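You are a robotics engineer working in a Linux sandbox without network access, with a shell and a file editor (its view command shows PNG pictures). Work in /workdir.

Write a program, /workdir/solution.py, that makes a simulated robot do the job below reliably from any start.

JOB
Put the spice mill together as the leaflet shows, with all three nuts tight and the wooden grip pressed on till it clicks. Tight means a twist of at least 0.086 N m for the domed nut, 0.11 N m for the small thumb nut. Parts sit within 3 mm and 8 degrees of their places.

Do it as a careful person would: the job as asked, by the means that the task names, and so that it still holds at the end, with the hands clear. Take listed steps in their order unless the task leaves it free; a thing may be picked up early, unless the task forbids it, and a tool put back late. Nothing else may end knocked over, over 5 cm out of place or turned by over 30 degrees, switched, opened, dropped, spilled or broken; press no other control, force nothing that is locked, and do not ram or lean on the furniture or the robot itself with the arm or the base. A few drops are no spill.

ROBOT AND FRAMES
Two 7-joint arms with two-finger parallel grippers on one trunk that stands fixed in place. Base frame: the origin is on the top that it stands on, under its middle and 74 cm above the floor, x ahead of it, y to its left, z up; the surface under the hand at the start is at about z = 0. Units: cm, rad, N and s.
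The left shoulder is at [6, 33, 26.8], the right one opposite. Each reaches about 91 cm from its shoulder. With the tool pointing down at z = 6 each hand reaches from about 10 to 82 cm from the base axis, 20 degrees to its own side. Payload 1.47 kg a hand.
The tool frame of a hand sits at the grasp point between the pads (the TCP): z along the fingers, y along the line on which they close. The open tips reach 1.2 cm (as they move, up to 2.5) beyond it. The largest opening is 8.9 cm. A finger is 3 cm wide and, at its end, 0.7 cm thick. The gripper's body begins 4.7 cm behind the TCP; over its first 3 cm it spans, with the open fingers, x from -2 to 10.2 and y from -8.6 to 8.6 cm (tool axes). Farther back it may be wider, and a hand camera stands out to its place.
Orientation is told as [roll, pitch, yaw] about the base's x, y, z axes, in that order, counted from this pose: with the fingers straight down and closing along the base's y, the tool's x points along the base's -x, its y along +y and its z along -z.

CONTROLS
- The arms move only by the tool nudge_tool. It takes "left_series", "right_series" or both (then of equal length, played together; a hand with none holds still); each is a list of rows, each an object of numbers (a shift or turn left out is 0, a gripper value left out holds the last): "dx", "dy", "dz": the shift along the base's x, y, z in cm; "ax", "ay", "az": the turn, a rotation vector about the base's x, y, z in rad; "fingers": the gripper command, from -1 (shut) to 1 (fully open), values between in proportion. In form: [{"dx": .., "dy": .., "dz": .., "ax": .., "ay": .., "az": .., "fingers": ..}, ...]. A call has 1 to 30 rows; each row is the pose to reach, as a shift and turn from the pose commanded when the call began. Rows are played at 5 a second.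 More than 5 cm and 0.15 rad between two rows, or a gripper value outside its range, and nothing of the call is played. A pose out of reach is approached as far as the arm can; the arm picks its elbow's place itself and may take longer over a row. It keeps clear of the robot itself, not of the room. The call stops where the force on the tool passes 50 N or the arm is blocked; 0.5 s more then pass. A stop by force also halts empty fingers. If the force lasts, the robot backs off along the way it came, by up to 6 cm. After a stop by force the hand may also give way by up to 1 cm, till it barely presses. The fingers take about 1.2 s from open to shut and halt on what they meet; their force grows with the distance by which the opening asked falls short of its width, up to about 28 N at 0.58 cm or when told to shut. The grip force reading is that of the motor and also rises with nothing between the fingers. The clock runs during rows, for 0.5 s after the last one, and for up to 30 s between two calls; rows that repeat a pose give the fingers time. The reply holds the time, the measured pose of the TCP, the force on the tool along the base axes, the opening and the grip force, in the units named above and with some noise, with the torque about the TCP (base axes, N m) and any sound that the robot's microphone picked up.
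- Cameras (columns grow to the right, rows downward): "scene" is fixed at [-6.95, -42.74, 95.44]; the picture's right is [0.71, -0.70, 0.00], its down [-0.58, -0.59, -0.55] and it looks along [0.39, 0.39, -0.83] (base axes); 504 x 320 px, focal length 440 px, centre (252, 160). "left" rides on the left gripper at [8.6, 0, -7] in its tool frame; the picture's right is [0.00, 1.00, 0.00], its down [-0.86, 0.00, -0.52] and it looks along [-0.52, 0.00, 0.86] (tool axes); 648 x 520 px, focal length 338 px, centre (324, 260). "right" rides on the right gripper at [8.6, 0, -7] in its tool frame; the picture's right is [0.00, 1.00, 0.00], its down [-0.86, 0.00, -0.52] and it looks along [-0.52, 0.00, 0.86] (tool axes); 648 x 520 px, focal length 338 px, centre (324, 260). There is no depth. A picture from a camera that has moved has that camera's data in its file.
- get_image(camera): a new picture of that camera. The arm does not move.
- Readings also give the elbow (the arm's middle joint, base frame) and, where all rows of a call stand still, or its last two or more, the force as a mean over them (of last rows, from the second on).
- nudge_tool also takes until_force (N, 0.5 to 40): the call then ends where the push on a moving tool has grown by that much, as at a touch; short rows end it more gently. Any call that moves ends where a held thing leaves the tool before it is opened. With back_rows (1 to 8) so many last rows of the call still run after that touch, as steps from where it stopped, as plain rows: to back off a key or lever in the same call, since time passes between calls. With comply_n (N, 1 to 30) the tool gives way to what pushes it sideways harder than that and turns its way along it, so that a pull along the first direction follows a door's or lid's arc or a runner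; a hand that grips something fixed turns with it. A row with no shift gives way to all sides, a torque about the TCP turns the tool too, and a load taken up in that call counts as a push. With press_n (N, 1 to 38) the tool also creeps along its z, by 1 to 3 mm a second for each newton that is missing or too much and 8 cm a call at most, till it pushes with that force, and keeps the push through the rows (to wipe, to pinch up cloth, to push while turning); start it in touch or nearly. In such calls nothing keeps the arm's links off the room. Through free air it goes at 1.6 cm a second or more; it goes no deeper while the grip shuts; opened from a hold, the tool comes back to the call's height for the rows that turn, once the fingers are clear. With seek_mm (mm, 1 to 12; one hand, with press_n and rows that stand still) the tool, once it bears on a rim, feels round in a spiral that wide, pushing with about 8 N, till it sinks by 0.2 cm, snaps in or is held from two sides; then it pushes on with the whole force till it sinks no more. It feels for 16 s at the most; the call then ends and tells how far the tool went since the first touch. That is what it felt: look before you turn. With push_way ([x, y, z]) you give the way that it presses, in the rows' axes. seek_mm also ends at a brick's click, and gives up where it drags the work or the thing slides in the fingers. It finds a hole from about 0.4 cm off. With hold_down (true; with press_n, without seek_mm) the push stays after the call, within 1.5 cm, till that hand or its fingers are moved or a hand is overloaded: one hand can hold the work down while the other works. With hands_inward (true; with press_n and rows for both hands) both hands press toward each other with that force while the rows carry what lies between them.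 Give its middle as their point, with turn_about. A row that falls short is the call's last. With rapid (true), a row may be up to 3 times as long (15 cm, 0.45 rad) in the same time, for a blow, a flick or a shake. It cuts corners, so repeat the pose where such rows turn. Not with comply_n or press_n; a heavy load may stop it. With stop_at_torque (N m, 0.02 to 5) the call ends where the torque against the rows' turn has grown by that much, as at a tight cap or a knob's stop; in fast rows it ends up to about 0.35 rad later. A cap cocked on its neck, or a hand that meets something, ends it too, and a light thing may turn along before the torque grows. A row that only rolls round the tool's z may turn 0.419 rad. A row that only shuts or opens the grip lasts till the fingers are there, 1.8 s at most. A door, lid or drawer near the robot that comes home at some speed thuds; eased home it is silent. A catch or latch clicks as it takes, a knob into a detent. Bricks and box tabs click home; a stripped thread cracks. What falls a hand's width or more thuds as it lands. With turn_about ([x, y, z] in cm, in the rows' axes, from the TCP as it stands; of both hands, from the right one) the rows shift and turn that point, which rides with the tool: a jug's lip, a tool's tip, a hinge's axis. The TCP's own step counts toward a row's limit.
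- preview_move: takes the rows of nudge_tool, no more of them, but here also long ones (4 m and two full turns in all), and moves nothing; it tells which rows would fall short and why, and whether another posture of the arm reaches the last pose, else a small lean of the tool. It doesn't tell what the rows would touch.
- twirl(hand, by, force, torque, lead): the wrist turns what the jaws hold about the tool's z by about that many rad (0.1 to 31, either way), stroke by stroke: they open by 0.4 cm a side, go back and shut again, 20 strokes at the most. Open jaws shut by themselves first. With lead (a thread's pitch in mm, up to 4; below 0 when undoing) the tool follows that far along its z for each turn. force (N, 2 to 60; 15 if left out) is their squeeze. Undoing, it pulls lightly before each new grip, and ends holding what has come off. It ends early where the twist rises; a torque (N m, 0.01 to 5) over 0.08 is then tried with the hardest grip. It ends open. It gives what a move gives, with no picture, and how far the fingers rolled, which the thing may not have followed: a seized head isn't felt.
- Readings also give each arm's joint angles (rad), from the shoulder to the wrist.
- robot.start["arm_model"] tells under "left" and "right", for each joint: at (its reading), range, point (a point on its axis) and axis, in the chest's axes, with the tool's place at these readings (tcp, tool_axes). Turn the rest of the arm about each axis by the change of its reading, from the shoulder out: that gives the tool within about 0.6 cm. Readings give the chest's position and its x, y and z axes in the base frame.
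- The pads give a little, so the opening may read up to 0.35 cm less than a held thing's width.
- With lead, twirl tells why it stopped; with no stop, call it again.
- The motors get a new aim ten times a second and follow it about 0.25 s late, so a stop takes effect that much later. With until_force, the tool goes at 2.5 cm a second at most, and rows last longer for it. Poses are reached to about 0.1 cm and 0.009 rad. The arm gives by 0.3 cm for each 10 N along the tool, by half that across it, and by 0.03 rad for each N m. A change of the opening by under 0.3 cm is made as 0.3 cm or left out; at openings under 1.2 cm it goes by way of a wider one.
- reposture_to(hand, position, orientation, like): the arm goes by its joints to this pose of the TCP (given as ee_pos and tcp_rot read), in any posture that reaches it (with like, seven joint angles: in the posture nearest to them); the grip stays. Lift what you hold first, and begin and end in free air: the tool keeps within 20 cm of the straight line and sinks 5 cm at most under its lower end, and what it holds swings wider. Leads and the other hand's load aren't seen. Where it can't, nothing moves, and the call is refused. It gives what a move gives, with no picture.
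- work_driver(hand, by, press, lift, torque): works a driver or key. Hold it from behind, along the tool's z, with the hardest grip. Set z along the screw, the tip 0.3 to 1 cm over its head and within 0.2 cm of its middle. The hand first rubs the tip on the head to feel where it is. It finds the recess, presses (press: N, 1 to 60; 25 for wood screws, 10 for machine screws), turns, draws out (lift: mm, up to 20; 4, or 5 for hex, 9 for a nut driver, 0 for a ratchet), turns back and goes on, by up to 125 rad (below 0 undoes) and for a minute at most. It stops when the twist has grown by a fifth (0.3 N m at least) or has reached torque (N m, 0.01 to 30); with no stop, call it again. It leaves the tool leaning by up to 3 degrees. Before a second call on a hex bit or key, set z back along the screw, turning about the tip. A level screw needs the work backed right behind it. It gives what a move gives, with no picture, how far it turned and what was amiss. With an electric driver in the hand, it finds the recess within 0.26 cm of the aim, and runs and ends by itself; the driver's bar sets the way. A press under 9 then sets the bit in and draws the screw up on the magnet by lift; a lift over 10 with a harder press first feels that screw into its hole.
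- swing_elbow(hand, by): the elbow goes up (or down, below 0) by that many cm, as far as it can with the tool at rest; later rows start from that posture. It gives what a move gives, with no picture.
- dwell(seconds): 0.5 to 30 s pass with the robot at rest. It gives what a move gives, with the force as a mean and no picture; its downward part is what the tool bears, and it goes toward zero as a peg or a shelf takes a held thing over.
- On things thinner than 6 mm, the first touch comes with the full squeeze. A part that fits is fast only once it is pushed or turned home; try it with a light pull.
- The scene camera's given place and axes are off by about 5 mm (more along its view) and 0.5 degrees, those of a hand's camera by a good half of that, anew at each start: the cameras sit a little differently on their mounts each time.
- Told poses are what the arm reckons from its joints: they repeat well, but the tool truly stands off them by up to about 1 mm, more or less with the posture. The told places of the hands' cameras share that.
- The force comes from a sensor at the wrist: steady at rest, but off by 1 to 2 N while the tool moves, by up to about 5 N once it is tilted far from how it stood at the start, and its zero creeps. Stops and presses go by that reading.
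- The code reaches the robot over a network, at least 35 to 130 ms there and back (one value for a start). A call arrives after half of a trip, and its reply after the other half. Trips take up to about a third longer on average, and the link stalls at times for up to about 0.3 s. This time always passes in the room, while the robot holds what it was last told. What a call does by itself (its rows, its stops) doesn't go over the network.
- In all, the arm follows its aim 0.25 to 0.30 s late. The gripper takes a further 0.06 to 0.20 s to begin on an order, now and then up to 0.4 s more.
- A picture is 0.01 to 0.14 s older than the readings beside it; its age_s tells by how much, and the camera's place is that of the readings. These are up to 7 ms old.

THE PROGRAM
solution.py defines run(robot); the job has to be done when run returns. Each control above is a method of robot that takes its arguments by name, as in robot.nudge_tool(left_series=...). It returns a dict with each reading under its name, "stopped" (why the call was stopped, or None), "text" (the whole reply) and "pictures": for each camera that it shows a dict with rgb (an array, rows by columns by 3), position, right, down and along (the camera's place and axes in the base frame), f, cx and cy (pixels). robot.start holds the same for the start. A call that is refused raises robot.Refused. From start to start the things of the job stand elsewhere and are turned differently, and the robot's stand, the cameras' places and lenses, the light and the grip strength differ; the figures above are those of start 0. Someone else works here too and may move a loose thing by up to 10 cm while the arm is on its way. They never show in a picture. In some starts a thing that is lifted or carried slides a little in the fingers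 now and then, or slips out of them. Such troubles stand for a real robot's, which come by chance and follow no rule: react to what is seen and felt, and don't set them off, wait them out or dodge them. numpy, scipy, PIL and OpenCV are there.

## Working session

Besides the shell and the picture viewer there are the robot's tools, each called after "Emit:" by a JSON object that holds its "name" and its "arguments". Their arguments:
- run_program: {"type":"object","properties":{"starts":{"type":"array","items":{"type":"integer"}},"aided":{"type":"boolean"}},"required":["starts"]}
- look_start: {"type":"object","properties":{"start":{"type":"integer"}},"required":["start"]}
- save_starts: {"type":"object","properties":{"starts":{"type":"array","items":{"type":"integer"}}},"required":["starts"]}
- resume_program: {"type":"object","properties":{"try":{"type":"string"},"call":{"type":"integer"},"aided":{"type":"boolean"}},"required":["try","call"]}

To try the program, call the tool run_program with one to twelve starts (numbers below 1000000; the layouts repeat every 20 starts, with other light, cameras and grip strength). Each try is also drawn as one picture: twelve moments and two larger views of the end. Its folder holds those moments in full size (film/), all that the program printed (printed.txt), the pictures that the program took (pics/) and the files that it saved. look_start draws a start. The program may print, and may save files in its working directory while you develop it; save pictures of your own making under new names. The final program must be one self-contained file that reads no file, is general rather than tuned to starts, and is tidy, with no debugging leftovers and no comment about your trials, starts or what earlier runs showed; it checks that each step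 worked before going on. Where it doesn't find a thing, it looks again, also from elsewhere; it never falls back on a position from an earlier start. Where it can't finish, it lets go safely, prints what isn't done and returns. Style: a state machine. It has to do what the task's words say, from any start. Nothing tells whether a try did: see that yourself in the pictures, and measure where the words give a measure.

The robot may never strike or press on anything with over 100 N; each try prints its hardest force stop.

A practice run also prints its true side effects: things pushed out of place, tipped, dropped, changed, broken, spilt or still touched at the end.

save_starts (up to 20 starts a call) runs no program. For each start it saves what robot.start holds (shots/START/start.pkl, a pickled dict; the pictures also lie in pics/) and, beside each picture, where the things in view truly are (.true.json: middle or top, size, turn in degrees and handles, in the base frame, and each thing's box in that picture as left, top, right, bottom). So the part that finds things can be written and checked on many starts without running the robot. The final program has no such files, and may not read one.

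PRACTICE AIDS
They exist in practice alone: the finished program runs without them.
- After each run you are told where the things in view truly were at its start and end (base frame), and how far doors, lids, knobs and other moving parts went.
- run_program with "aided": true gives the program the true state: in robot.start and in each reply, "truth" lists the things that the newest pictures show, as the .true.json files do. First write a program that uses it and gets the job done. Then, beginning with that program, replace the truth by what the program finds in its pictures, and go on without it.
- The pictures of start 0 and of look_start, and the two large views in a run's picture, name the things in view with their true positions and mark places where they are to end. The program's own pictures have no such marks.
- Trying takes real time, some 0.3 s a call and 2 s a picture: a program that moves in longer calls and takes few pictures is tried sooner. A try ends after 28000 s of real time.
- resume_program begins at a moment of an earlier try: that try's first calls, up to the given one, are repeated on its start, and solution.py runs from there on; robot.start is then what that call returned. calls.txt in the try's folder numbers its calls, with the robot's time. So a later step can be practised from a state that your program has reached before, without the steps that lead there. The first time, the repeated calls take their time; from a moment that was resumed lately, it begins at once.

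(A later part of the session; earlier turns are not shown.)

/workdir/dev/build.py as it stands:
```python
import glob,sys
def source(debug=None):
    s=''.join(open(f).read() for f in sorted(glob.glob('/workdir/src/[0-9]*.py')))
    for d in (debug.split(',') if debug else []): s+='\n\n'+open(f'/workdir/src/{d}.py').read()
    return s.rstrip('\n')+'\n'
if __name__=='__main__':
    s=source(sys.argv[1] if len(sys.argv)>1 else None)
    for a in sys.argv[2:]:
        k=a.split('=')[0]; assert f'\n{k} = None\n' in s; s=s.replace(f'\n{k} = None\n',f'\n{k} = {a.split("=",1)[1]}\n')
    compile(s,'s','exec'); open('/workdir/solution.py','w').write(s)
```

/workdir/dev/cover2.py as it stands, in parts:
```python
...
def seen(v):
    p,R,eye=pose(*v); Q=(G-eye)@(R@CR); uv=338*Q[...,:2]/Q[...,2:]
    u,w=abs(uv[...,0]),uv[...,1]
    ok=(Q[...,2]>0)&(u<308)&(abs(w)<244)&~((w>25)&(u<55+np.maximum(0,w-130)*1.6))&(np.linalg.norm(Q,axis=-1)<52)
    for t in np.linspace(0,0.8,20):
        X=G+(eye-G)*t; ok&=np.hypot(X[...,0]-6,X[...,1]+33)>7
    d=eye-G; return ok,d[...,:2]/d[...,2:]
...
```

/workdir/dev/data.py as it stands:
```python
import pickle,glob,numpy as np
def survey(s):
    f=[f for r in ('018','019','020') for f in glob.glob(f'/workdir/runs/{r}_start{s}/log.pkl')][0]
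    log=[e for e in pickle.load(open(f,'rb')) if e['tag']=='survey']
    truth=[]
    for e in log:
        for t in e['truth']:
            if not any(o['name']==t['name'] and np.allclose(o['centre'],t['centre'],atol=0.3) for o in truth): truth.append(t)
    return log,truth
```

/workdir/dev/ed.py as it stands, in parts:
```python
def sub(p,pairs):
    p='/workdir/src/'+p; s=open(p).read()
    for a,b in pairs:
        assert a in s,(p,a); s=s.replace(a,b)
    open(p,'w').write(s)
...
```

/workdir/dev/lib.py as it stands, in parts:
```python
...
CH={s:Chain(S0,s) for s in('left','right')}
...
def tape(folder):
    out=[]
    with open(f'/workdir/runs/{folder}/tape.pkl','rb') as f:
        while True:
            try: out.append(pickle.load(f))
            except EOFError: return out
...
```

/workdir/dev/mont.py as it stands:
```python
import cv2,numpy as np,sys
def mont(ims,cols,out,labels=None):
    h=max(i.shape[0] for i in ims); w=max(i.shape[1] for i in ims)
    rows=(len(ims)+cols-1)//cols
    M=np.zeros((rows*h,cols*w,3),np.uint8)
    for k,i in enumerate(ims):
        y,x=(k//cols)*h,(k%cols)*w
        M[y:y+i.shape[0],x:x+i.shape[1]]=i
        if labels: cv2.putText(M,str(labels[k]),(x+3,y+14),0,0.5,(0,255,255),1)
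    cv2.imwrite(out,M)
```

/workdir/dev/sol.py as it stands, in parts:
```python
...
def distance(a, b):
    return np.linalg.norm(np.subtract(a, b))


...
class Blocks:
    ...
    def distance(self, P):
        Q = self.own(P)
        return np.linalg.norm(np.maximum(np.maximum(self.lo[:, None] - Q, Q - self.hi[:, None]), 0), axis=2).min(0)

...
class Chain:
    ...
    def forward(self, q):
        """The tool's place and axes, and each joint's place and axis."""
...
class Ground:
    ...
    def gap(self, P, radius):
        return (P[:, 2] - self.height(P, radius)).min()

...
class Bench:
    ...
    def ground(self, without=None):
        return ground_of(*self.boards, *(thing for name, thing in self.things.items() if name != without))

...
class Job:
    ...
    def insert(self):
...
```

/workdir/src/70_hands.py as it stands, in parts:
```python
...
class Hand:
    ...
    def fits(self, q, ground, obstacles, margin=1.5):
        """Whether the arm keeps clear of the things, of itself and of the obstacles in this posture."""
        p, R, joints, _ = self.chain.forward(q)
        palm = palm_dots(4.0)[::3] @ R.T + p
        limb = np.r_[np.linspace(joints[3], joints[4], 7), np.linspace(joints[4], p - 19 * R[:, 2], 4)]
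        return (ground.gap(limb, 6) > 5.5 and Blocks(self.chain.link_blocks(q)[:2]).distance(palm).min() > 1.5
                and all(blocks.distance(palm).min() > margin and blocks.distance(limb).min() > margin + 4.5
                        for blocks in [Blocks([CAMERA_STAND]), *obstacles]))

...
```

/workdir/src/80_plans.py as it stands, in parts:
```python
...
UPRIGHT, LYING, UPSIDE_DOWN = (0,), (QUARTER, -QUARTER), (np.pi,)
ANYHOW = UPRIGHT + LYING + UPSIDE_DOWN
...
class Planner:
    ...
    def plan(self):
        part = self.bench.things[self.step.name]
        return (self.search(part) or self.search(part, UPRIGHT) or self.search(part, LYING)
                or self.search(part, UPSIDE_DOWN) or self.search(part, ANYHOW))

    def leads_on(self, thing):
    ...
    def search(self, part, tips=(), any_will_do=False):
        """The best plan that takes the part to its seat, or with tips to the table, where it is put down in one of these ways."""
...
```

```bash
cd /workdir; export OMP_NUM_THREADS=1; cat dev/lib.py | head -80; python - <<'E'
import sys; sys.path.insert(0,'dev')
from lib import *
T=tape('025_start0')
for n,c,a,r in T:
    if n in (272,284,297): print(n,c,{k:v for k,v in a.items() if 'series' not in k},r.get('text') or r); 
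E
```

```text
import sys,time,pickle,json,glob; sys.path.insert(0,'/workdir/dev')
import build
exec(compile(build.source(),'/workdir/dev/sol.py','exec')); open('/workdir/dev/sol.py','w').write(build.source())
from data import survey as survey_data
from mont import mont
np.set_printoptions(precision=2,suppress=True,linewidth=200)
cv2.setNumThreads(1)
TRUE={'spice mill box':'box','spice drawer':'drawer','mill spindle':'spindle','cone burr':'cone','ring burr':'ring','red hopper':'hopper','hopper cover':'cover','spacer collar':'collar','iron crank':'crank','crank washer':'washer','small thumb nut':'thumb nut','domed nut':'domed nut','wooden crank grip':'grip','spice mill leaflet':'leaflet','burr board':'board','crank board':'board'}
def overlay(view,things,size=360,margin=1.25,dots=True,focus=None):
    if not isinstance(things,list): things=[things]
    uv=view.project(focus if isinstance(focus,np.ndarray) else (focus or things[0]).skin)
    c=(uv.min(0)+uv.max(0))/2; s=size/((uv.max(0)-uv.min(0)).max()*margin)
    M=np.array([[-s,0,size/2+s*c[0]],[0,-s,size/2+s*c[1]]])
    im=cv2.warpAffine(view.rgb,M,(size,size),flags=cv2.INTER_CUBIC)[:,:,::-1].copy()
    if dots:
        for th in things:
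            P,uv,n,l,co=outline(th,view)
            for p,e in zip(uv@M[:,:2].T+M[:,2],co):
                cv2.circle(im,tuple(np.round(p*16).astype(int)),14,(0,255,0) if e else (255,0,255),-1,cv2.LINE_AA,4)
    return im
def loadpic(f):
    p=json.load(open(f[:-4]+'.json')); p['rgb']=cv2.imread(f)[:,:,::-1].copy(); return p
S0=pickle.load(open('/workdir/shots/0/start.pkl','rb'))
CH={s:Chain(S0,s) for s in('left','right')}
def screens(l,side):
    out=[]
    for s in CH:
        R=from_angles(l[s+'_tcp_rot']); p=np.array(l[s+'_ee_pos']); w=l[s+'_grip_width']
        fb=finger_blocks(w); pb=palm_blocks(w); lb=CH[s].link_blocks(np.array(l[s+'_joint angles']))
        if s==side: out+=[Blocks(fb+pb[-4:],R,p,0.05),Blocks(lb[:2])]
        else: out+=[Blocks(fb+pb,R,p),Blocks(lb)]
    return out
def err(tr,kind,th):
    t=min((t for t in tr if TRUE.get(t['name'])==kind),key=lambda t:np.linalg.norm(np.array(t['centre'][:2])-th.middle[:2]))
    return np.linalg.norm(np.array(t['centre'])-th.middle),t['tilt']
def tape(folder):
    out=[]
    with open(f'/workdir/runs/{folder}/tape.pkl','rb') as f:
        while True:
            try: out.append(pickle.load(f))
            except EOFError: return out
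_dbg=open('/workdir/src/debug.py').read(); exec(_dbg[:_dbg.index('class Recorder')].replace('TRUE = ','_T = ')); exec(_dbg[_dbg.index('def compare'):_dbg.index('def instrument')])
class Replay:
    """plays a try's replies back"""
    class Refused(Exception): pass
    def __init__(s,folder,n):
        s.folder=folder; s.T={e[0]:e for e in tape(folder)}; s.n=n; s.start=S0; s.truth=[]
        fs=sorted(glob.glob(f'/workdir/runs/{folder}/pics/*.png'),key=lambda f:int(f.split('/')[-1].split('_')[0])); s.files=dict(zip([k for k in s.T if s.T[k][1]=='get_image'][::-1],fs[::-1]))
    def reply(s,n):
        r=dict(s.T[n][3])
        if s.T[n][1]=='get_image':
            side=s.T[n][2]['camera']; f=s.files[n]; assert side in f
            r['pictures']={side:{**r['pictures'][side],'rgb':cv2.imread(f)[:,:,::-1].copy()}}; s.truth=r.get('truth') or s.truth
        return r
    def __getattr__(s,ctl):
        def call(**a):
            s.n+=1
            if s.n not in s.T or s.T[s.n][1]!=ctl: raise EOFError(f'diverged at {s.n}')
            if 'refused' in s.T[s.n][3]: raise s.Refused(s.T[s.n][3]['refused'])
            return s.reply(s.n)
        return call
def job_at(folder,n):
    k=max(k for k in (int(f.split('_')[-1][:-4]) for f in glob.glob(f'/workdir/runs/{folder}/snap_*.pkl')) if k<=n)
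    job=Job(Replay(folder,k)); restore(job,pickle.load(open(f'/workdir/runs/{folder}/snap_{k}.pkl','rb'))); return job
def view_at(job,n):
    r=job.rig.robot; k=n
    while r.T[k][1]=='get_image' or 'refused' in r.T[k][3]: k-=1
    job.rig.reply=r.T[k][3]
    for h in job.rig.hands: h.read()
    r.n=n-1; return (job.left if r.T[n][2]['camera']=='left' else job.right).picture()
def pics_in(job,a,b): return [n for n in range(a,b+1) if job.rig.robot.T[n][1]=='get_image']
272 reposture_to {'hand': 'left', 'position': [22.55306991810493, -25.858339810466713, 16.0], 'orientation': [-5.230493042354569e-07, 1.9520465782677017e-06, -2.8356692722961254], 'like': [0.7700783255782974, 0.6514695099644072, 0.7119455651471014, 1.4897885483366768, -0.4460871107655374, 1.167391056869939, 1.8637936240584112]} {'refused': 'it found no way there; nothing moved', 'pictures': {}}
284 nudge_tool {} clock: 546.2
left_ee_pos: [22.58, -25.88, 31.58]
left_tcp_rot: [-0.002, 0.0, 1.361]
left_ft_force: [-0.2, -0.1, 0.5]
left_ft_torque: [0.02, -0.04, 0.01]
left_grip_width: 8.64
left_gripper_force: 0.1
left_joint angles: [0.834, 0.628, 0.796, 1.072, -0.435, 1.597, -0.269]
left_elbow: [16.81, 15.48, 48.29]
left hand out of reach, approached as far as the arm can: row 2 (row 2: the arm would meet the other arm; short by 2.1 cm and 0.0 rad)
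right_ee_pos: [20.01, -55.03, 32.0]
right_tcp_rot: [0.0, 0.003, 2.147]
right_ft_force: [0.3, -0.5, 0.1]
right_ft_torque: [0.08, 0.04, 0.0]
right_grip_width: 0.41
right_gripper_force: 0.0
right_joint angles: [-0.972, -0.759, -0.021, 2.41, -0.016, 1.487, 0.009]
right_elbow: [-3.31, -19.5, 51.72]
left joints allow a turn about the tool's z of: [1.222, 0.0]
chest position: [0.01, -0.0, 26.79]
chest axes: [[1.0, 0.0, 0.0], [0.0, 1.0, 0.0], [0.0, 0.0, 1.0]]
297 nudge_tool {} clock: 571.5
left_ee_pos: [22.56, -25.85, 31.93]
left_tcp_rot: [-0.002, -0.004, 1.764]
left_ft_force: [-0.7, -0.2, 0.4]
left_ft_torque: [0.05, -0.12, 0.01]
left_grip_width: 8.64
left_gripper_force: 0.1
left_joint angles: [0.841, 0.637, 0.799, 1.049, -0.442, 1.616, 0.134]
left_elbow: [16.82, 15.3, 48.21]
left hand out of reach, approached as far as the arm can: row 2 (row 2: the arm would meet the other arm; short by 2.5 cm and 0.0 rad)
right_ee_pos: [20.04, -55.02, 32.05]
right_tcp_rot: [0.0, 0.002, 2.152]
right_ft_force: [0.4, -0.3, -0.1]
right_ft_torque: [0.05, 0.05, 0.01]
right_grip_width: 0.41
right_gripper_force: 0.0
right_joint angles: [-0.972, -0.756, -0.019, 2.407, -0.014, 1.489, 0.003]
right_elbow: [-3.3, -19.6, 51.69]
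left joints allow a turn about the tool's z of: [1.571, -3.142]
chest position: [0.01, -0.0, 26.79]
chest axes: [[1.0, 0.0, 0.0], [0.0, 1.0, 0.0], [0.0, 0.0, 1.0]]
```

View /workdir/runs/025_start0/film.png

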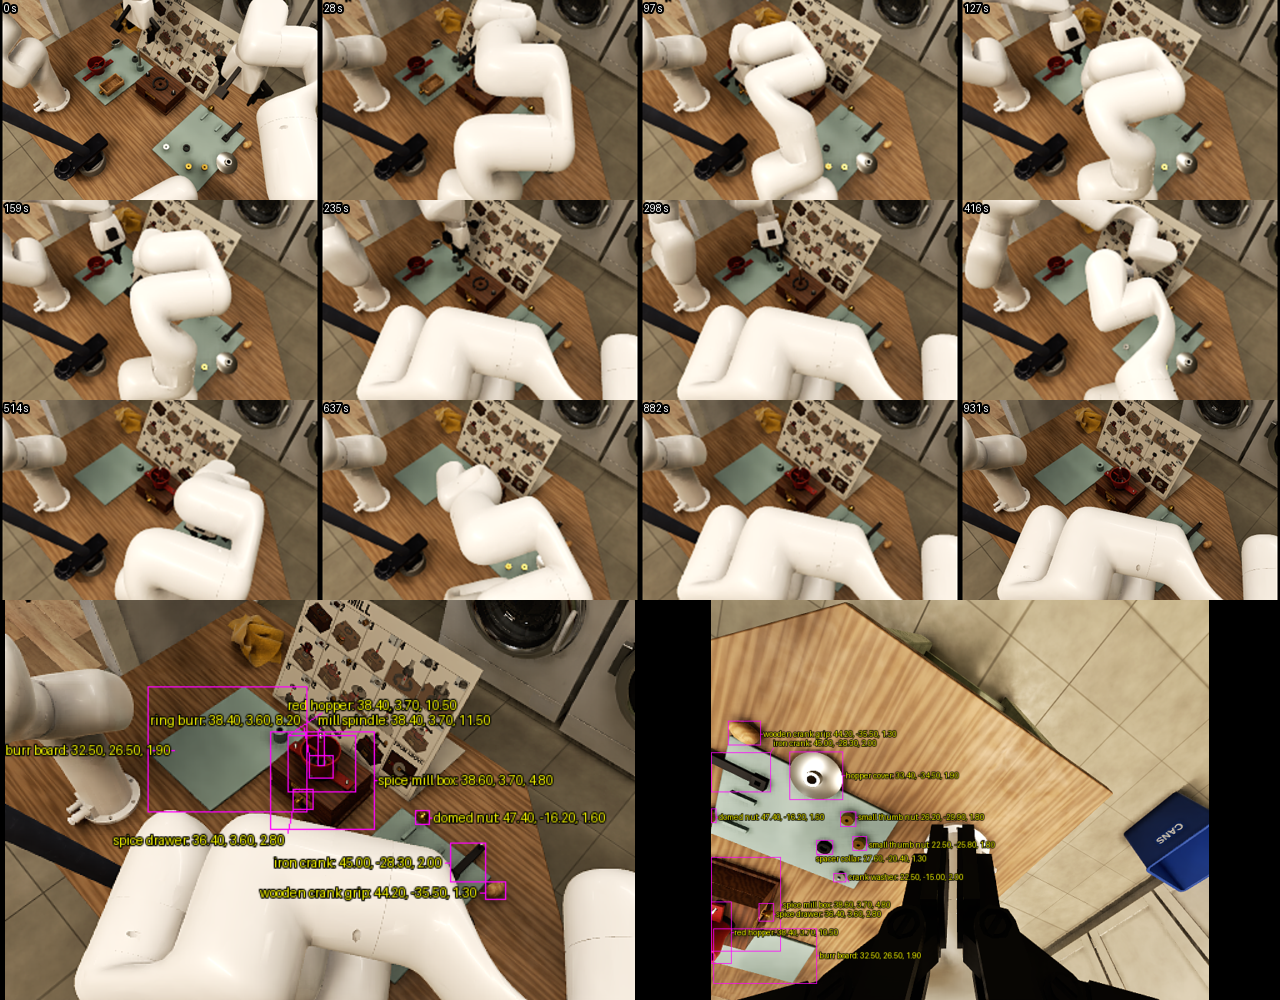

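```bash
cd /workdir; export OMP_NUM_THREADS=1; python - <<'E'
import sys; sys.path.insert(0,'dev')
from ed import *
sub('src/70_hands.py',[("""        return (ground.gap(limb, 6) > 5.5 and Blocks""","""        return (distance(p[:2], self.other.chain.points[0][:2]) > 27
                and ground.gap(limb, 6) > 5.5 and Blocks""")])
sub('src/80_plans.py',[("""        return (self.search(part) or self.search(part, UPRIGHT) or self.search(part, LYING)
                or self.search(part, UPSIDE_DOWN) or self.search(part, ANYHOW))
""","""        direct = self.search(part)
        if direct and direct.cost < 3:
            return direct
        moved = self.search(part, UPRIGHT)
        if direct and not (moved and moved.cost < direct.cost - 1.5):
            return direct
        return moved or self.search(part, LYING) or self.search(part, UPSIDE_DOWN) or self.search(part, ANYHOW)
""")])
E
cat dev/ed.py; bash dev/dry_all.sh 0 18; python dev/build.py debug "RESUME=('024_start0',262)"
```

```text
def sub(p,pairs):
    p='/workdir/src/'+p; s=open(p).read()
    for a,b in pairs:
        assert a in s,(p,a); s=s.replace(a,b)
    open(p,'w').write(s)
def between(p,a,b,new):
    p='/workdir/src/'+p; s=open(p).read(); i=s.index(a); j=s.index(b,i) if b else len(s); open(p,'w').write(s[:i]+new+s[j:])
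--- 0
The spice mill is put together.
drawe:l 0.8 l-0.2; spind:l 0.0 l0.0; cone:l 1.9 l-0.6 d0.6; ring:l 0.7 l-0.6; hoppe:l 1.0 l0.0; left :l 2.8 l0.0; right:r 2.8 l0.0; cover:r 0.4 l-0.2; colla:r 0.8 l-0.2; crank:r 0.1 l0.0; washe:r 1.3 l-0.4 o0.7; domed:r>DOWN 1.0 l0.4 d0.0; domed:l 0.1 l0.0; grip:r 3.0 l-1.0
424 128 {'FIND': 4, 'CHOOSE': 28, 'CARRY': 8, 'CHECK': 2}
--- 18
The spice mill is put together.
drawe:l 0.0 l0.0; spind:r 0.0 l0.0; cone:r 1.5 l-0.4 d1.1; ring:l 1.0 l0.6; hoppe:l 0.3 l0.0; left :r 1.2 l0.0; right:r>DOWN 0.9 l-0.6; right:r 0.4 l0.0; cover:r 0.3 l-0.2; colla:r 0.7 l0.4; crank:r 1.2 l0.0; washe:r 1.7 l-0.4 o0.7; domed:r>DOWN 0.1 l0.0; domed:l 0.2 l0.0; grip:r 0.7 l-1.0
422 130 {'FIND': 5, 'CHOOSE': 49, 'CARRY': 7, 'CHECK': 3}Traceback (most recent call last):
  File "<stdin>", line 3, in <module>
  File "/workdir/dev/ed.py", line 2, in sub
    p='/workdir/src/'+p; s=open(p).read()
                           ~~~~^^^
FileNotFoundError: [Errno 2] No such file or directory: '/workdir/src/src/70_hands.py'
```

```bash
cd /workdir; export OMP_NUM_THREADS=1; python - <<'E'
import sys; sys.path.insert(0,'dev')
from ed import *
sub('70_hands.py',[("""        return (ground.gap(limb, 6) > 5.5 and Blocks""","""        return (distance(p[:2], self.other.chain.points[0][:2]) > 27
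                and ground.gap(limb, 6) > 5.5 and Blocks""")])
sub('80_plans.py',[("""        return (self.search(part) or self.search(part, UPRIGHT) or self.search(part, LYING)
                or self.search(part, UPSIDE_DOWN) or self.search(part, ANYHOW))
""","""        direct = self.search(part)
        if direct and direct.cost < 2.5:
            return direct
        moved = self.search(part, UPRIGHT)
        if direct and not (moved and moved.cost < direct.cost - 1.2):
            return direct
        return moved or self.search(part, LYING) or self.search(part, UPSIDE_DOWN) or self.search(part, ANYHOW)
""")])
E
bash dev/dry_all.sh 0 18; python dev/build.py debug "RESUME=('024_start0',262)"
```

```text
--- 0
The spice mill is put together.
drawe:l 0.8 l-0.2; spind:l 0.0 l0.0; cone:l 1.9 l-0.6 d0.6; ring:l 0.7 l-0.6; hoppe:l 1.0 l0.0; left :r>DOWN 0.6 l-0.6; left :r 0.4 l0.0; right:r>DOWN 0.6 l-0.4; right:l 0.1 l0.0; cover:r 0.4 l-0.2; colla:r 0.8 l-0.2; crank:r 0.1 l0.0; washe:r 1.3 l-0.4 o0.7; domed:r>DOWN 1.0 l0.4 d0.0; domed:l 0.1 l0.0; grip:r 3.0 l-1.0
445 134 {'FIND': 4, 'CHOOSE': 35, 'CARRY': 6}
--- 18
The spice mill is put together.
drawe:l 0.0 l0.0; spind:r 0.0 l0.0; cone:r 1.5 l-0.4 d1.1; ring:l 1.0 l0.6; hoppe:l 0.3 l0.0; left :r 1.2 l0.0; right:r>DOWN 0.9 l-0.6; right:r 0.4 l0.0; cover:r 0.3 l-0.2; colla:r 0.7 l0.4; crank:r 1.2 l0.0; washe:r 1.7 l-0.4 o0.7; domed:r>DOWN 0.1 l0.0; domed:l 0.2 l0.0; grip:r 0.7 l-1.0
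425 130 {'FIND': 4, 'CHOOSE': 43, 'CARRY': 6, 'CHECK': 3}
```

Emit:
{"name": "resume_program", "arguments": {"try": "024_start0", "call": 262, "aided": true}}

```text
start 0: the program ran to its end; ended at 731 s after 127 calls; force stops 0; side effects: spice nut is still touched; picture: runs/026_start0/film.png
truly, at the start (base frame, cm): spice mill box middle [38.5, 3.7, 4.8], turned -88.0 degrees; spice drawer middle [25.6, 20.5, 2.4], turned -90.0 degrees; mill spindle middle [41.5, 19.3, 7.4], turned -90.0 degrees; cone burr middle [43.4, 24.7, 1.8], turned 61.0 degrees; ring burr middle [43.9, 38.1, 1.6], turned 84.0 degrees; red hopper middle [28.0, 32.0, 3.3], turned 0.0 degrees; hopper cover middle [33.4, -34.5, 1.9], turned 5.0 degrees; spacer collar middle [27.6, -20.4, 1.3], turned 171.0 degrees; iron crank middle [45.0, -28.3, 2.0], turned -2.0 degrees; crank washer middle [22.5, -15.0, 2.0], turned -90.0 degrees; small thumb nut middle [22.5, -25.8, 1.8], turned -90.0 degrees; small thumb nut middle [26.2, -29.9, 1.8], turned 74.0 degrees; domed nut middle [47.4, -16.2, 1.6], turned -80.0 degrees; wooden crank grip middle [44.2, -35.5, 1.3], turned -98.0 degrees; spice mill leaflet middle [58.4, 9.3, 13.3], turned -91.0 degrees; burr board middle [32.5, 26.5, 1.9], turned -90.0 degrees
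truly, at the end (base frame, cm): spice mill box middle [38.6, 3.7, 4.8], turned -87.0 degrees; spice drawer middle [36.4, 3.6, 2.8], turned -87.0 degrees; mill spindle middle [38.4, 3.7, 11.5], turned 13.0 degrees; ring burr middle [38.4, 3.6, 8.2], turned 93.0 degrees; red hopper middle [38.4, 3.7, 10.5], turned 93.0 degrees; hopper cover middle [33.4, -34.5, 1.9], turned 5.0 degrees; spacer collar middle [27.6, -20.4, 1.3], turned 171.0 degrees; iron crank middle [45.0, -28.3, 2.0], turned -2.0 degrees; crank washer middle [22.5, -15.0, 2.0], turned -90.0 degrees; small thumb nut middle [21.1, 0.0, 32.3], turned -180.0 degrees; small thumb nut middle [26.2, -29.9, 1.8], turned 74.0 degrees; domed nut middle [47.4, -16.2, 1.6], turned -80.0 degrees; wooden crank grip middle [44.2, -35.5, 1.3], turned -98.0 degrees; crank board middle [32.5, -22.5, 1.3], turned -90.0 degrees; burr board middle [32.5, 26.5, 1.9], turned -90.0 degrees
SET_DOWN: refused: it found no way there; nothing moved
SET_DOWN: refused: it found no way there; nothing moved
SET_DOWN: refused: it found no way there; nothing moved
SET_DOWN: refused: it found no way there; nothing moved
SET_DOWN: refused: it found no way there; nothing moved
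SET_DOWN: refused: it found no way there; nothing moved
SET_DOWN: refused: it found no way there; nothing moved
SET_DOWN: refused: it found no way there; nothing moved
SET_DOWN: refused: it found no way there; nothing moved
SET_DOWN: refused: it found no way there; nothing moved
SET_DOWN: refused: it found no way there; nothing moved
SET_DOWN: refused: it found no way there; nothing moved
SET_DOWN: refused: it found no way there; nothing moved
SET_DOWN: refused: it found no way there; nothing moved
SET_DOWN: refused: it found no way there; nothing moved
SET_DOWN: refused: it found no way there; nothing moved
SET_DOWN: refused: it found no way there; nothing moved
Not done: left thumb nut, right thumb nut, cover, collar, crank, washer, domed nut, grip.
```

```bash
cd /workdir; sed -n 1,60p runs/026_start0/log.txt | cut -c1-220; export OMP_NUM_THREADS=1;  python - <<'E'
import sys; sys.path.insert(0,'dev')
from lib import *
T=tape('026_start0')
k=0
for i,(n,c,a,r) in enumerate(T):
    if 'refused' in r: 
        p=T[i-1][3]
        print(n,{k:np.round(v,2) if k!='hand' else v for k,v in a.items()},p.get('right_ee_pos'),p.get('right_joint angles')); k+=1
        if k>3: break
E
```

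```text
[262 506s] NEXT_PART 
  => FIND cpu 0.0
[262 506s] FIND left thumb nut
    263 l reposture_to  p 41.29,37.98,27.08 r -0.00,0.01,-1.83 w 8.64 F -0.2,0.0,0.4 Tz 0.010
    264 l reposture_to  p 19.97,55.01,32.04 r 0.00,0.00,-2.15 w 8.64 F -0.2,0.0,0.3 Tz 0.010
    265 r reposture_to  p 27.27,-24.10,12.50 r 0.00,-0.48,-2.79 w 0.00 F 0.4,-0.3,0.5 Tz -0.040
    266 r 2  p 27.31,-24.12,12.54 r 0.00,-0.48,-2.79 w 0.41 F 0.2,-0.6,0.7 Tz -0.070
    267 pic right
    268 r reposture_to  p 20.88,-16.87,15.69 r 0.00,-0.48,-1.40 w 0.41 F 0.4,-0.1,-0.1 Tz 0.000
    269 pic right
  => CHOOSE cpu 1.2 left thumb nut at [ 22.57 -25.87   1.8 ] tilt 0 yaw -150 | err [ 0.07 -0.07 -0.  ] tilt 0 yaw 0
[269 516s] CHOOSE left thumb nut
  => GRASP cpu 7.2 right seat False cost 0.6 x 0.0 lean -0.59 aside 0 depth 0.6 open 3.9 drop 0.00
[269 516s] GRASP left thumb nut
    270 r reposture_to  p 23.50,-25.41,8.43 r -0.00,-0.59,-2.62 w 0.41 F 0.3,-0.1,0.3 Tz -0.030
    271 r 2  p 23.49,-25.40,8.43 r -0.00,-0.59,-2.62 w 3.89 F 0.1,-0.1,0.5 Tz -0.030
    272 pic right
    273 r 3  p 23.58,-25.35,8.31 r -0.00,-0.59,-2.62 w 3.89 F 0.5,-0.3,0.5 Tz -0.060
    274 r 18 until_force=4 p 23.45,-25.31,3.95 r -0.00,-0.59,-2.62 w 3.89 F 0.6,-0.4,0.1 Tz -0.060
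    275 r 2  p 23.43,-25.31,3.94 r -0.00,-0.59,-2.61 w 2.20 F 0.5,-0.1,0.4 Tz -0.060
    276 r 11 until_force=12 p 23.40,-25.29,7.46 r -0.00,-0.59,-2.61 w 2.20 F 0.6,-0.3,-0.1 Tz -0.070
  => SET_DOWN cpu 0.1 left thumb nut at [ 22.51 -25.81   5.32] tilt 0 yaw -150 | err [ 0.01 -0.01  3.52] tilt 0 yaw 0
[276 537s] SET_DOWN left thumb nut
    277 r 8  p 23.42,-25.30,22.01 r 0.00,-0.59,-2.62 w 2.20 F 0.3,-0.4,0.0 Tz -0.050
    278 r reposture_to  p 20.99,1.09,21.95 r 0.00,-0.59,-1.57 w 2.20 F 0.4,0.0,-0.6 Tz -0.020
    279 r 8  p 21.02,0.90,8.20 r 0.00,-0.59,-1.57 w 2.20 F 0.6,-0.1,-0.2 Tz -0.040
    280 r 27 until_force=2.5 p 21.03,1.06,3.14 r 0.00,-0.59,-1.57 w 2.20 F 0.3,-0.4,0.3 Tz -0.020 STOP stopped in row 27 (right hand): the force on the tool change
    281 r 2  p 21.03,1.06,3.14 r 0.00,-0.59,-1.57 w 3.39 F 0.3,-0.3,0.1 Tz -0.020
    282 r 5  p 21.06,1.06,8.12 r 0.00,-0.59,-1.57 w 3.39 F 0.5,0.1,-0.2 Tz -0.030
  => FIND cpu 0.1 left thumb nut at [21.  0.  1.] tilt 0 yaw -90 | err [-1.5 25.8 -0.8] tilt 0 yaw 0
[282 552s] FIND left thumb nut
    283 r 8  p 21.02,1.09,22.04 r 0.00,-0.59,-1.57 w 3.39 F 0.4,-0.4,-0.3 Tz -0.020
    284 r reposture_to  p 37.81,-31.00,28.91 r 0.08,-0.30,-2.88 w 3.39 F 0.5,-0.2,0.2 Tz -0.020
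    285 r reposture_to  p 20.01,-54.96,32.06 r 0.00,0.00,2.15 w 3.39 F 0.2,-0.2,0.2 Tz 0.000
    286 l reposture_to  p 38.81,30.82,28.72 r 0.00,-0.14,3.12 w 8.64 F -0.4,-0.2,0.3 Tz 0.000
    287 l reposture_to  p 22.59,-2.53,22.05 r 0.00,-0.27,2.09 w 8.64 F -0.3,0.2,0.2 Tz 0.000
    288 l 6  p 22.54,-2.50,12.46 r -0.00,-0.28,2.10 w 8.64 F -0.3,0.3,0.0 Tz 0.010
    289 l 2  p 22.43,-2.60,12.48 r -0.00,-0.28,2.10 w 0.52 F 0.0,0.2,0.1 Tz 0.020
    290 pic left
    291 l reposture_to  p 21.72,0.25,12.80 r 0.00,-0.08,-2.79 w 0.52 F -0.7,-0.2,0.1 Tz 0.010
    292 pic left
  => CHOOSE cpu 1.1 left thumb nut at [20.99 -0.16  1.  ] tilt 0 yaw 55 | err [-0.01 -0.16 -0.  ] tilt 0 yaw 59
[292 574s] CHOOSE left thumb nut
  => GRASP cpu 0.3 right seat True cost 0.4 x 0.0 lean 0.00 aside 0 depth 0.6 open 3.9 drop 0.00
[292 574s] GRASP left thumb nut
    293 l 4  p 21.70,0.28,16.08 r 0.00,-0.08,-2.79 w 0.52 F -0.4,-0.1,0.2 Tz 0.010
    294 l reposture_to  p 38.40,30.70,24.62 r 0.03,-0.03,-2.48 w 0.52 F -0.4,-0.4,0.3 Tz 0.020
    295 l reposture_to  p 19.96,54.97,31.99 r 0.00,0.00,-2.15 w 0.52 F -0.3,-0.2,0.4 Tz 0.010
    296 r reposture_to  p 38.36,-30.58,24.52 r 0.01,-0.00,2.34 w 3.39 F 0.5,-0.2,0.5 Tz 0.020
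    297 r reposture_to  p 20.93,-0.09,15.98 r 0.00,0.00,2.53 w 3.39 F 0.6,-0.2,0.1 Tz 0.000
    298 r 6  p 21.09,-0.26,8.06 r -0.00,0.00,2.53 w 3.39 F 0.7,0.0,0.1 Tz 0.010
    299 r 2  p 21.09,-0.26,8.06 r -0.00,0.00,2.53 w 3.89 F 0.7,-0.1,0.2 Tz 0.010
    300 pic right
  => FIND cpu 0.1 left thumb nut at [20.99 -0.16  1.  ] tilt 0 yaw 55 | err [-3.11  2.74 -0.  ] tilt 180 yaw -73
[300 587s] FIND left thumb nut
    301 r 6  p 21.10,-0.29,16.04 r -0.00,0.00,2.53 w 3.89 F 0.4,-0.4,-0.2 Tz 0.000
    302 r reposture_to  p 22.48,2.41,15.98 r 0.01,-0.28,-2.10 w 3.89 F 0.8,-0.2,0.0 Tz -0.030
    303 r 4  p 22.43,2.39,12.50 r -0.01,-0.28,-2.09 w 3.89 F 0.2,-0.2,0.1 Tz -0.010
    304 r 2  p 22.43,2.39,12.50 r -0.01,-0.28,-2.09 w 0.41 F 0.4,-0.2,0.3 Tz -0.010
    305 pic right
320 {'hand': 'right', 'position': array([23.  , -4.58, 16.  ]), 'orientation': array([0.  , 0.98, 1.57]), 'like': array([ 1.21,  0.39,  0.04,  1.88, -0.28,  1.82,  2.9 ])} [24.12, -1.14, 16.0] [1.049, 0.18, 0.15, 2.03, -0.23, 1.492, -0.281]
321 {'hand': 'right', 'position': array([23.  , -4.58, 16.  ]), 'orientation': array([0.  , 0.98, 1.57]), 'like': array([ 1.21,  0.39,  0.04,  1.88, -0.28,  1.82,  2.9 ])} None None
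322 {'hand': 'right', 'position': array([23.  , -4.58, 16.  ]), 'orientation': array([0.  , 0.98, 1.57]), 'like': array([ 1.21,  0.39,  0.04,  1.88, -0.28,  1.82,  2.9 ])} None None
374 {'hand': 'left', 'position': array([ 11.95, -17.43,  47.53]), 'orientation': array([-0.77,  1.11,  0.64]), 'like': array([ 1.85, -0.53, -0.27,  2.4 ,  0.85,  0.02, -1.33])} [20.05, -54.88, 31.99] [-0.972, -0.757, -0.019, 2.407, -0.01, 1.494, 0.003]
```

```bash
cd /workdir; sed -n 60,150p runs/026_start0/log.txt | cut -c1-200; grep -n "^\[" runs/026_start0/log.txt | tail -3
```

```text
    305 pic right
    306 r reposture_to  p 21.49,-0.66,12.90 r 0.00,-0.08,2.44 w 0.41 F 0.6,-0.5,0.1 Tz 0.010
    307 pic right
    308 r reposture_to  p 24.83,-2.68,12.51 r 0.00,-0.08,-2.79 w 0.41 F 0.4,-0.4,0.0 Tz 0.000
    309 pic right
  => CHOOSE cpu 1.7 left thumb nut at [24.13 -3.    1.  ] tilt 180 yaw -75 | err [ 0.03 -0.1   0.  ] tilt 180 yaw -73
[309 601s] CHOOSE left thumb nut
  => GRASP cpu 2.9 right seat False cost 3.8 x 0.0 lean 2.55 aside -0.4 depth -0.05 open 2.9 drop 0.00
[309 601s] GRASP left thumb nut
    310 r 4  p 24.79,-2.73,16.01 r 0.00,-0.08,-2.79 w 0.41 F 0.6,-0.5,0.2 Tz -0.010
    311 r reposture_to  p 24.14,-1.18,16.09 r -0.00,-0.59,-1.57 w 0.41 F 0.1,-0.1,-0.1 Tz 0.000
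    312 r 6  p 24.12,-1.31,7.49 r 0.01,-0.59,-1.57 w 0.41 F 0.2,0.1,0.1 Tz -0.010
    313 r 2  p 24.12,-1.31,7.49 r 0.01,-0.59,-1.57 w 2.87 F 0.0,0.0,0.1 Tz 0.010
    314 pic right
    315 r 3  p 24.11,-1.33,7.59 r 0.01,-0.59,-1.58 w 2.87 F 0.0,0.1,0.3 Tz 0.010
    316 r 17 until_force=4 p 24.14,-1.22,3.42 r 0.01,-0.59,-1.58 w 2.87 F 0.5,0.1,0.1 Tz -0.040
    317 r 2  p 24.14,-1.22,3.42 r 0.01,-0.59,-1.58 w 1.25 F 0.7,-0.1,0.2 Tz -0.050
    318 r 11 until_force=12 p 24.12,-1.12,6.94 r 0.01,-0.59,-1.58 w 1.25 F 0.6,-0.1,-0.2 Tz -0.040
  => SET_DOWN cpu 0.1 left thumb nut at [24.13 -2.9   4.52] tilt 180 yaw -75 | err [0.03 0.   3.52] tilt 180 yaw -73
[318 621s] SET_DOWN left thumb nut
    319 r 6  p 24.12,-1.14,16.00 r 0.01,-0.59,-1.57 w 1.25 F 0.1,-0.2,-0.5 Tz 0.000
    320 reposture_to REFUSED it found no way there; nothing moved
  => TROUBLE refused: it found no way there; nothing moved cpu 0.0 left thumb nut at [24.13 -2.91 13.58] tilt 180 yaw -75 | err [ 3.000e-02 -1.000e-02  1.258e+01] tilt 180 yaw -73
[320 623s] RECOVER left thumb nut
  => SET_DOWN cpu 0.0 left thumb nut at [24.13 -2.91 13.58] tilt 180 yaw -75 | err [ 3.000e-02 -1.000e-02  1.258e+01] tilt 180 yaw -73
[320 623s] SET_DOWN left thumb nut
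    321 reposture_to REFUSED it found no way there; nothing moved
  => TROUBLE refused: it found no way there; nothing moved cpu 0.0 left thumb nut at [24.13 -2.91 13.58] tilt 180 yaw -75 | err [ 3.000e-02 -1.000e-02  1.258e+01] tilt 180 yaw -73
[321 623s] RECOVER left thumb nut
  => SET_DOWN cpu 0.0 left thumb nut at [24.13 -2.91 13.58] tilt 180 yaw -75 | err [ 3.000e-02 -1.000e-02  1.258e+01] tilt 180 yaw -73
[321 623s] SET_DOWN left thumb nut
    322 reposture_to REFUSED it found no way there; nothing moved
  => TROUBLE refused: it found no way there; nothing moved cpu 0.0 left thumb nut at [24.13 -2.91 13.58] tilt 180 yaw -75 | err [ 3.000e-02 -1.000e-02  1.258e+01] tilt 180 yaw -73
[322 623s] RECOVER left thumb nut
  => SET_DOWN cpu 0.0 left thumb nut at [24.13 -2.91 13.58] tilt 180 yaw -75 | err [ 3.000e-02 -1.000e-02  1.258e+01] tilt 180 yaw -73
[322 623s] SET_DOWN left thumb nut
    323 r 10  p 24.10,-1.19,34.02 r 0.01,-0.58,-1.57 w 1.25 F 0.4,-0.1,-0.3 Tz -0.020
    324 r reposture_to  p 40.71,-0.58,40.44 r 0.57,0.85,-0.95 w 1.25 F 0.8,-0.5,-0.6 Tz 0.070
    325 r reposture_to  p 21.02,-2.46,33.98 r 0.00,0.98,-1.57 w 1.25 F 0.7,-0.3,-0.4 Tz 0.040
    326 r 13  p 20.98,-2.39,7.91 r 0.00,0.98,-1.57 w 1.25 F 0.8,-0.7,-0.2 Tz 0.060
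    327 r 27 until_force=2.5 p 21.02,-2.40,2.78 r 0.00,0.98,-1.57 w 1.25 F 0.8,-0.4,0.8 Tz 0.040 STOP stopped in row 27 (right hand): the force on the tool change
    328 r 2  p 21.02,-2.40,2.77 r 0.00,0.98,-1.57 w 2.44 F 0.7,-0.2,0.2 Tz 0.040
    329 r 5  p 21.01,-2.41,7.74 r 0.00,0.98,-1.57 w 2.44 F 0.6,-0.5,0.1 Tz 0.020
  => FIND cpu 0.1 left thumb nut at [21.    0.    1.08] tilt 90 yaw 0 | err [-3.1   2.9   0.08] tilt 180 yaw -73
[329 643s] FIND left thumb nut
    330 r 6  p 21.04,-2.40,16.03 r 0.00,0.98,-1.57 w 2.44 F 0.6,-0.2,-0.1 Tz 0.030
    331 r reposture_to  p 40.46,-50.25,24.00 r 0.21,0.46,-3.05 w 2.44 F 0.3,0.0,0.0 Tz 0.010
    332 r reposture_to  p 20.02,-55.01,32.05 r -0.00,0.00,2.15 w 2.44 F 0.5,-0.2,0.0 Tz 0.010
    333 l reposture_to  p 38.74,30.66,28.60 r -0.00,-0.14,3.11 w 0.52 F -0.6,-0.2,0.4 Tz 0.000
    334 l reposture_to  p 22.52,-2.36,22.02 r 0.00,-0.28,2.09 w 0.52 F -0.3,0.4,0.1 Tz 0.000
    335 l 6  p 22.34,-2.47,12.37 r 0.00,-0.28,2.09 w 0.52 F -0.5,0.1,0.2 Tz -0.010
    336 pic left
    337 l reposture_to  p 21.59,0.40,12.72 r 0.00,-0.08,-2.79 w 0.52 F -0.8,-0.2,0.3 Tz 0.000
    338 pic left
    339 l 4  p 21.62,0.37,16.05 r 0.00,-0.08,-2.79 w 0.52 F -0.5,0.2,0.1 Tz 0.010
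    340 l reposture_to  p 38.28,30.74,24.71 r 0.03,-0.03,-2.48 w 0.52 F -0.7,-0.1,0.3 Tz 0.000
    341 l reposture_to  p 19.95,54.99,32.00 r 0.00,0.00,-2.15 w 0.52 F -0.6,-0.1,0.4 Tz 0.010
    342 r reposture_to  p 38.49,-30.92,24.85 r -0.11,-0.13,2.52 w 2.44 F 0.3,-0.5,0.5 Tz 0.010
    343 r reposture_to  p 23.93,-0.98,16.02 r 0.00,-0.28,2.79 w 2.44 F 0.5,-0.3,0.3 Tz -0.010
    344 r 4  p 23.96,-1.09,12.42 r 0.00,-0.28,2.79 w 2.44 F 0.6,-0.5,0.2 Tz -0.010
    345 r 2  p 23.96,-1.10,12.42 r 0.00,-0.28,2.79 w 0.49 F 0.5,-0.6,0.3 Tz -0.020
    346 pic right
  => CHOOSE cpu 2.4 left thumb nut at [21.21 -0.16  1.04] tilt 91 yaw -89 | err [ 0.01 -0.16 -0.06] tilt 90 yaw -90
[346 673s] CHOOSE left thumb nut
  => GRASP cpu 0.8 right seat False cost 3.6 x 0.0 lean -0.59 aside -1 depth 0.15 open 3.9 drop 0.00
[346 673s] GRASP left thumb nut
    347 r 4  p 23.95,-1.11,16.03 r 0.00,-0.28,2.79 w 0.49 F 0.7,-0.3,0.3 Tz -0.010
    348 r reposture_to  p 22.78,1.82,16.01 r 0.45,0.95,1.96 w 0.49 F 0.7,0.1,-0.1 Tz -0.090
    349 r 6  p 22.71,1.82,6.79 r 0.46,0.94,1.96 w 0.49 F 0.4,0.2,0.0 Tz -0.050
    350 r 2  p 22.70,1.83,6.87 r 0.46,0.94,1.96 w 3.89 F 0.5,0.4,0.2 Tz -0.060
    351 pic right
  => FIND cpu 0.1 left thumb nut at [21.21 -0.16  1.04] tilt 91 yaw -89 | err [ 0.01 -0.16 -0.06] tilt 90 yaw -90
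[351 682s] FIND left thumb nut
    352 r 9  p 22.70,1.83,22.00 r 0.46,0.94,1.96 w 3.89 F 0.5,0.1,0.0 Tz -0.070
    353 r reposture_to  p 38.70,-31.39,30.25 r 0.50,-0.04,1.93 w 3.89 F 0.4,-0.3,0.3 Tz -0.040
    354 r reposture_to  p 20.03,-54.87,31.98 r -0.00,-0.00,2.15 w 3.89 F 0.5,-0.3,-0.3 Tz 0.010
    355 l reposture_to  p 38.80,30.89,28.62 r -0.00,-0.14,3.11 w 0.52 F -0.6,0.2,0.5 Tz 0.010
    356 l reposture_to  p 22.72,-2.49,21.99 r 0.00,-0.28,2.09 w 0.52 F -0.6,0.3,0.1 Tz -0.020
    357 l 6  p 22.57,-2.65,12.44 r 0.00,-0.28,2.09 w 0.52 F -0.5,0.5,0.2 Tz -0.010
    358 pic left
    359 l reposture_to  p 21.77,0.21,12.79 r 0.00,-0.08,-2.79 w 0.52 F -0.6,0.0,0.1 Tz 0.000
    360 pic left
    361 l reposture_to  p 23.95,-1.04,12.38 r 0.00,-0.28,2.79 w 0.52 F -0.6,0.5,0.3 Tz 0.010
    362 pic left
  => CHOOSE cpu 2.1 left thumb nut at [21.14 -0.16  1.01] tilt 90 yaw 89 | err [-0.06 -0.16 -0.09] tilt 90 yaw -90
[362 704s] CHOOSE left thumb nut
  => GRASP cpu 0.7 left seat False cost 4.9 x 0.0 lean -0.59 aside -0.7 depth 0.4 open 3.9 drop 0.03
[362 704s] GRASP left thumb nut
    363 l 4  p 23.91,-1.01,15.98 r 0.00,-0.28,2.79 w 0.52 F -0.6,0.2,0.1 Tz -0.010
    364 l reposture_to  p 26.62,-6.91,31.76 r 0.59,0.83,2.25 w 0.52 F -2.5,-0.5,1.1 Tz 0.300
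    365 l reposture_to  p 21.14,1.70,15.98 r -0.00,0.98,1.55 w 0.52 F -3.0,-0.7,1.4 Tz 0.380
223:[386 729s] RECOVER left thumb nut
225:[386 729s] SET_DOWN left thumb nut
228:[387 729s] SET_DOWN left thumb nut
```

```bash
cd /workdir; sed -n 150,232p runs/026_start0/log.txt | cut -c1-170 | grep -v "RECOVER\|=> SET_DOWN cpu 0.0"; export OMP_NUM_THREADS=1;  python - <<'E'
import sys; sys.path.insert(0,'dev')
from lib import *
print(CH['right'].limits)
T=tape('026_start0'); last=None; seen=set()
for i,(n,c,a,r) in enumerate(T):
    if 'refused' in r: 
        h=a['hand']; key=(h,tuple(np.round(a['position'])))
        if key in seen: continue
        seen.add(key)
        q0=np.array(last[h+'_joint angles']); q1=np.array(a['like'])
        print(n,h,q0,q1); print(np.array([CH[h].forward(q)[0] for q in np.linspace(q0,q1,7)]))
    elif 'left_ee_pos' in r: last=r
E
```

```text
    365 l reposture_to  p 21.14,1.70,15.98 r -0.00,0.98,1.55 w 0.52 F -3.0,-0.7,1.4 Tz 0.380
    366 l 6  p 21.23,1.76,7.02 r -0.00,0.98,1.55 w 0.52 F -2.9,-0.6,1.5 Tz 0.360
    367 l 2  p 21.23,1.76,7.03 r 0.01,0.97,1.57 w 3.92 F -3.0,-1.0,1.6 Tz 0.370
    368 pic left
    369 l 3  p 21.22,1.76,7.02 r -0.00,0.98,1.55 w 3.92 F -3.3,-0.7,1.5 Tz 0.420
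    370 l 17 until_force=4 p 21.16,1.77,2.76 r -0.00,0.98,1.55 w 3.92 F -3.3,-0.7,1.3 Tz 0.420
    371 l 2  p 21.15,1.78,2.76 r -0.00,0.98,1.56 w 2.12 F -3.5,-0.4,1.5 Tz 0.420
    372 l 11 until_force=12 p 21.13,1.75,6.27 r -0.00,0.98,1.55 w 2.12 F -3.0,-0.6,1.2 Tz 0.370
  => SET_DOWN cpu 0.1 left thumb nut at [21.1  -0.18  4.53] tilt 90 yaw 76 | err [-0.1  -0.18  3.43] tilt 90 yaw -90
[372 725s] SET_DOWN left thumb nut
    373 l 14  p 21.13,1.81,34.02 r -0.00,0.97,1.56 w 2.12 F -3.2,-0.6,0.9 Tz 0.390
    374 reposture_to REFUSED it found no way there; nothing moved
  => TROUBLE refused: it found no way there; nothing moved cpu 0.1 left thumb nut at [21.11 -0.12 32.28] tilt 90 yaw 80 | err [-0.09 -0.12 31.18] tilt 90 yaw -90
[374 729s] SET_DOWN left thumb nut
    375 reposture_to REFUSED it found no way there; nothing moved
  => TROUBLE refused: it found no way there; nothing moved cpu 0.0 left thumb nut at [21.11 -0.12 32.28] tilt 90 yaw 80 | err [-0.09 -0.12 31.18] tilt 90 yaw -90
[375 729s] SET_DOWN left thumb nut
    376 reposture_to REFUSED it found no way there; nothing moved
  => TROUBLE refused: it found no way there; nothing moved cpu 0.0 left thumb nut at [21.11 -0.12 32.28] tilt 90 yaw 80 | err [-0.09 -0.12 31.18] tilt 90 yaw -90
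[376 729s] SET_DOWN left thumb nut
    377 reposture_to REFUSED it found no way there; nothing moved
  => TROUBLE refused: it found no way there; nothing moved cpu 0.0 left thumb nut at [21.11 -0.12 32.28] tilt 90 yaw 80 | err [-0.09 -0.12 31.18] tilt 90 yaw -90
[377 729s] SET_DOWN left thumb nut
    378 reposture_to REFUSED it found no way there; nothing moved
  => TROUBLE refused: it found no way there; nothing moved cpu 0.0 left thumb nut at [21.11 -0.12 32.28] tilt 90 yaw 80 | err [-0.09 -0.12 31.18] tilt 90 yaw -90
[378 729s] SET_DOWN left thumb nut
    379 reposture_to REFUSED it found no way there; nothing moved
  => TROUBLE refused: it found no way there; nothing moved cpu 0.0 left thumb nut at [21.11 -0.12 32.28] tilt 90 yaw 80 | err [-0.09 -0.12 31.18] tilt 90 yaw -90
[379 729s] SET_DOWN left thumb nut
    380 reposture_to REFUSED it found no way there; nothing moved
  => TROUBLE refused: it found no way there; nothing moved cpu 0.0 left thumb nut at [21.11 -0.12 32.28] tilt 90 yaw 80 | err [-0.09 -0.12 31.18] tilt 90 yaw -90
[380 729s] SET_DOWN left thumb nut
    381 reposture_to REFUSED it found no way there; nothing moved
  => TROUBLE refused: it found no way there; nothing moved cpu 0.1 left thumb nut at [21.11 -0.12 32.28] tilt 90 yaw 80 | err [-0.09 -0.12 31.18] tilt 90 yaw -90
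[381 729s] SET_DOWN left thumb nut
    382 reposture_to REFUSED it found no way there; nothing moved
  => TROUBLE refused: it found no way there; nothing moved cpu 0.0 left thumb nut at [21.11 -0.12 32.28] tilt 90 yaw 80 | err [-0.09 -0.12 31.18] tilt 90 yaw -90
[382 729s] SET_DOWN left thumb nut
    383 reposture_to REFUSED it found no way there; nothing moved
  => TROUBLE refused: it found no way there; nothing moved cpu 0.1 left thumb nut at [21.11 -0.12 32.28] tilt 90 yaw 80 | err [-0.09 -0.12 31.18] tilt 90 yaw -90
[383 729s] SET_DOWN left thumb nut
    384 reposture_to REFUSED it found no way there; nothing moved
  => TROUBLE refused: it found no way there; nothing moved cpu 0.0 left thumb nut at [21.11 -0.12 32.28] tilt 90 yaw 80 | err [-0.09 -0.12 31.18] tilt 90 yaw -90
[384 729s] SET_DOWN left thumb nut
    385 reposture_to REFUSED it found no way there; nothing moved
  => TROUBLE refused: it found no way there; nothing moved cpu 0.0 left thumb nut at [21.11 -0.12 32.28] tilt 90 yaw 80 | err [-0.09 -0.12 31.18] tilt 90 yaw -90
[385 729s] SET_DOWN left thumb nut
    386 reposture_to REFUSED it found no way there; nothing moved
  => TROUBLE refused: it found no way there; nothing moved cpu 0.0 left thumb nut at [21.11 -0.12 32.28] tilt 90 yaw 80 | err [-0.09 -0.12 31.18] tilt 90 yaw -90
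[386 729s] SET_DOWN left thumb nut
    387 reposture_to REFUSED it found no way there; nothing moved
  => TROUBLE refused: it found no way there; nothing moved cpu 0.0 left thumb nut at [21.11 -0.12 32.28] tilt 90 yaw 80 | err [-0.09 -0.12 31.18] tilt 90 yaw -90
[387 729s] SET_DOWN left thumb nut
    388 reposture_to REFUSED it found no way there; nothing moved
  => TROUBLE refused: it found no way there; nothing moved cpu 0.0 left thumb nut at [21.11 -0.12 32.28] tilt 90 yaw 80 | err [-0.09 -0.12 31.18] tilt 90 yaw -90
    389 reposture_to REFUSED it found no way there; nothing moved
[[-3.05  3.05]
 [-2.02  2.06]
 [-3.05  3.05]
 [-0.05  3.16]
 [-3.05  3.05]
 [-1.66  3.11]
 [-3.05  3.05]]
320 right [ 1.05  0.18  0.15  2.03 -0.23  1.49 -0.28] [ 1.21  0.39  0.04  1.88 -0.28  1.82  2.9 ]
[[24.09 -1.16 15.96]
 [23.86 -1.8  15.78]
 [23.66 -2.43 15.67]
 [23.47 -3.03 15.64]
 [23.3  -3.6  15.68]
 [23.14 -4.13 15.79]
 [22.99 -4.62 15.98]]
374 left [ 2.54 -1.4  -0.6   2.55  1.94 -1.09 -2.47] [ 1.85 -0.53 -0.27  2.4   0.85  0.02 -1.33]
[[ 21.13   1.81  33.99]
 [ 23.74  -1.29  40.74]
 [ 24.11  -3.93  47.22]
 [ 22.22  -6.79  52.05]
 [ 18.8  -10.23  54.04]
 [ 14.99 -14.03  52.52]
 [ 11.95 -17.43  47.53]]
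377 left [ 2.54 -1.4  -0.6   2.55  1.94 -1.09 -2.47] [ 1.82 -0.46 -0.33  2.29  1.05  0.07 -1.16]
[[ 21.13   1.81  33.99]
 [ 23.77  -1.34  40.45]
 [ 24.66  -4.15  46.6 ]
 [ 23.72  -7.22  51.3 ]
 [ 21.51 -10.88  53.55]
 [ 18.93 -14.96  52.69]
 [ 16.86 -18.82  48.61]]
389 left [ 2.54 -1.4  -0.6   2.55  1.94 -1.09 -2.47] [ 0.77 -1.08 -0.3   2.48  0.97  0.2  -1.24]
[[21.13  1.81 33.99]
 [29.4   2.85 40.92]
 [35.81  6.78 48.24]
 [39.39 11.85 54.87]
 [40.59 16.36 59.8 ]
 [40.76 19.6  62.29]
 [41.23 22.1  61.98]]
```

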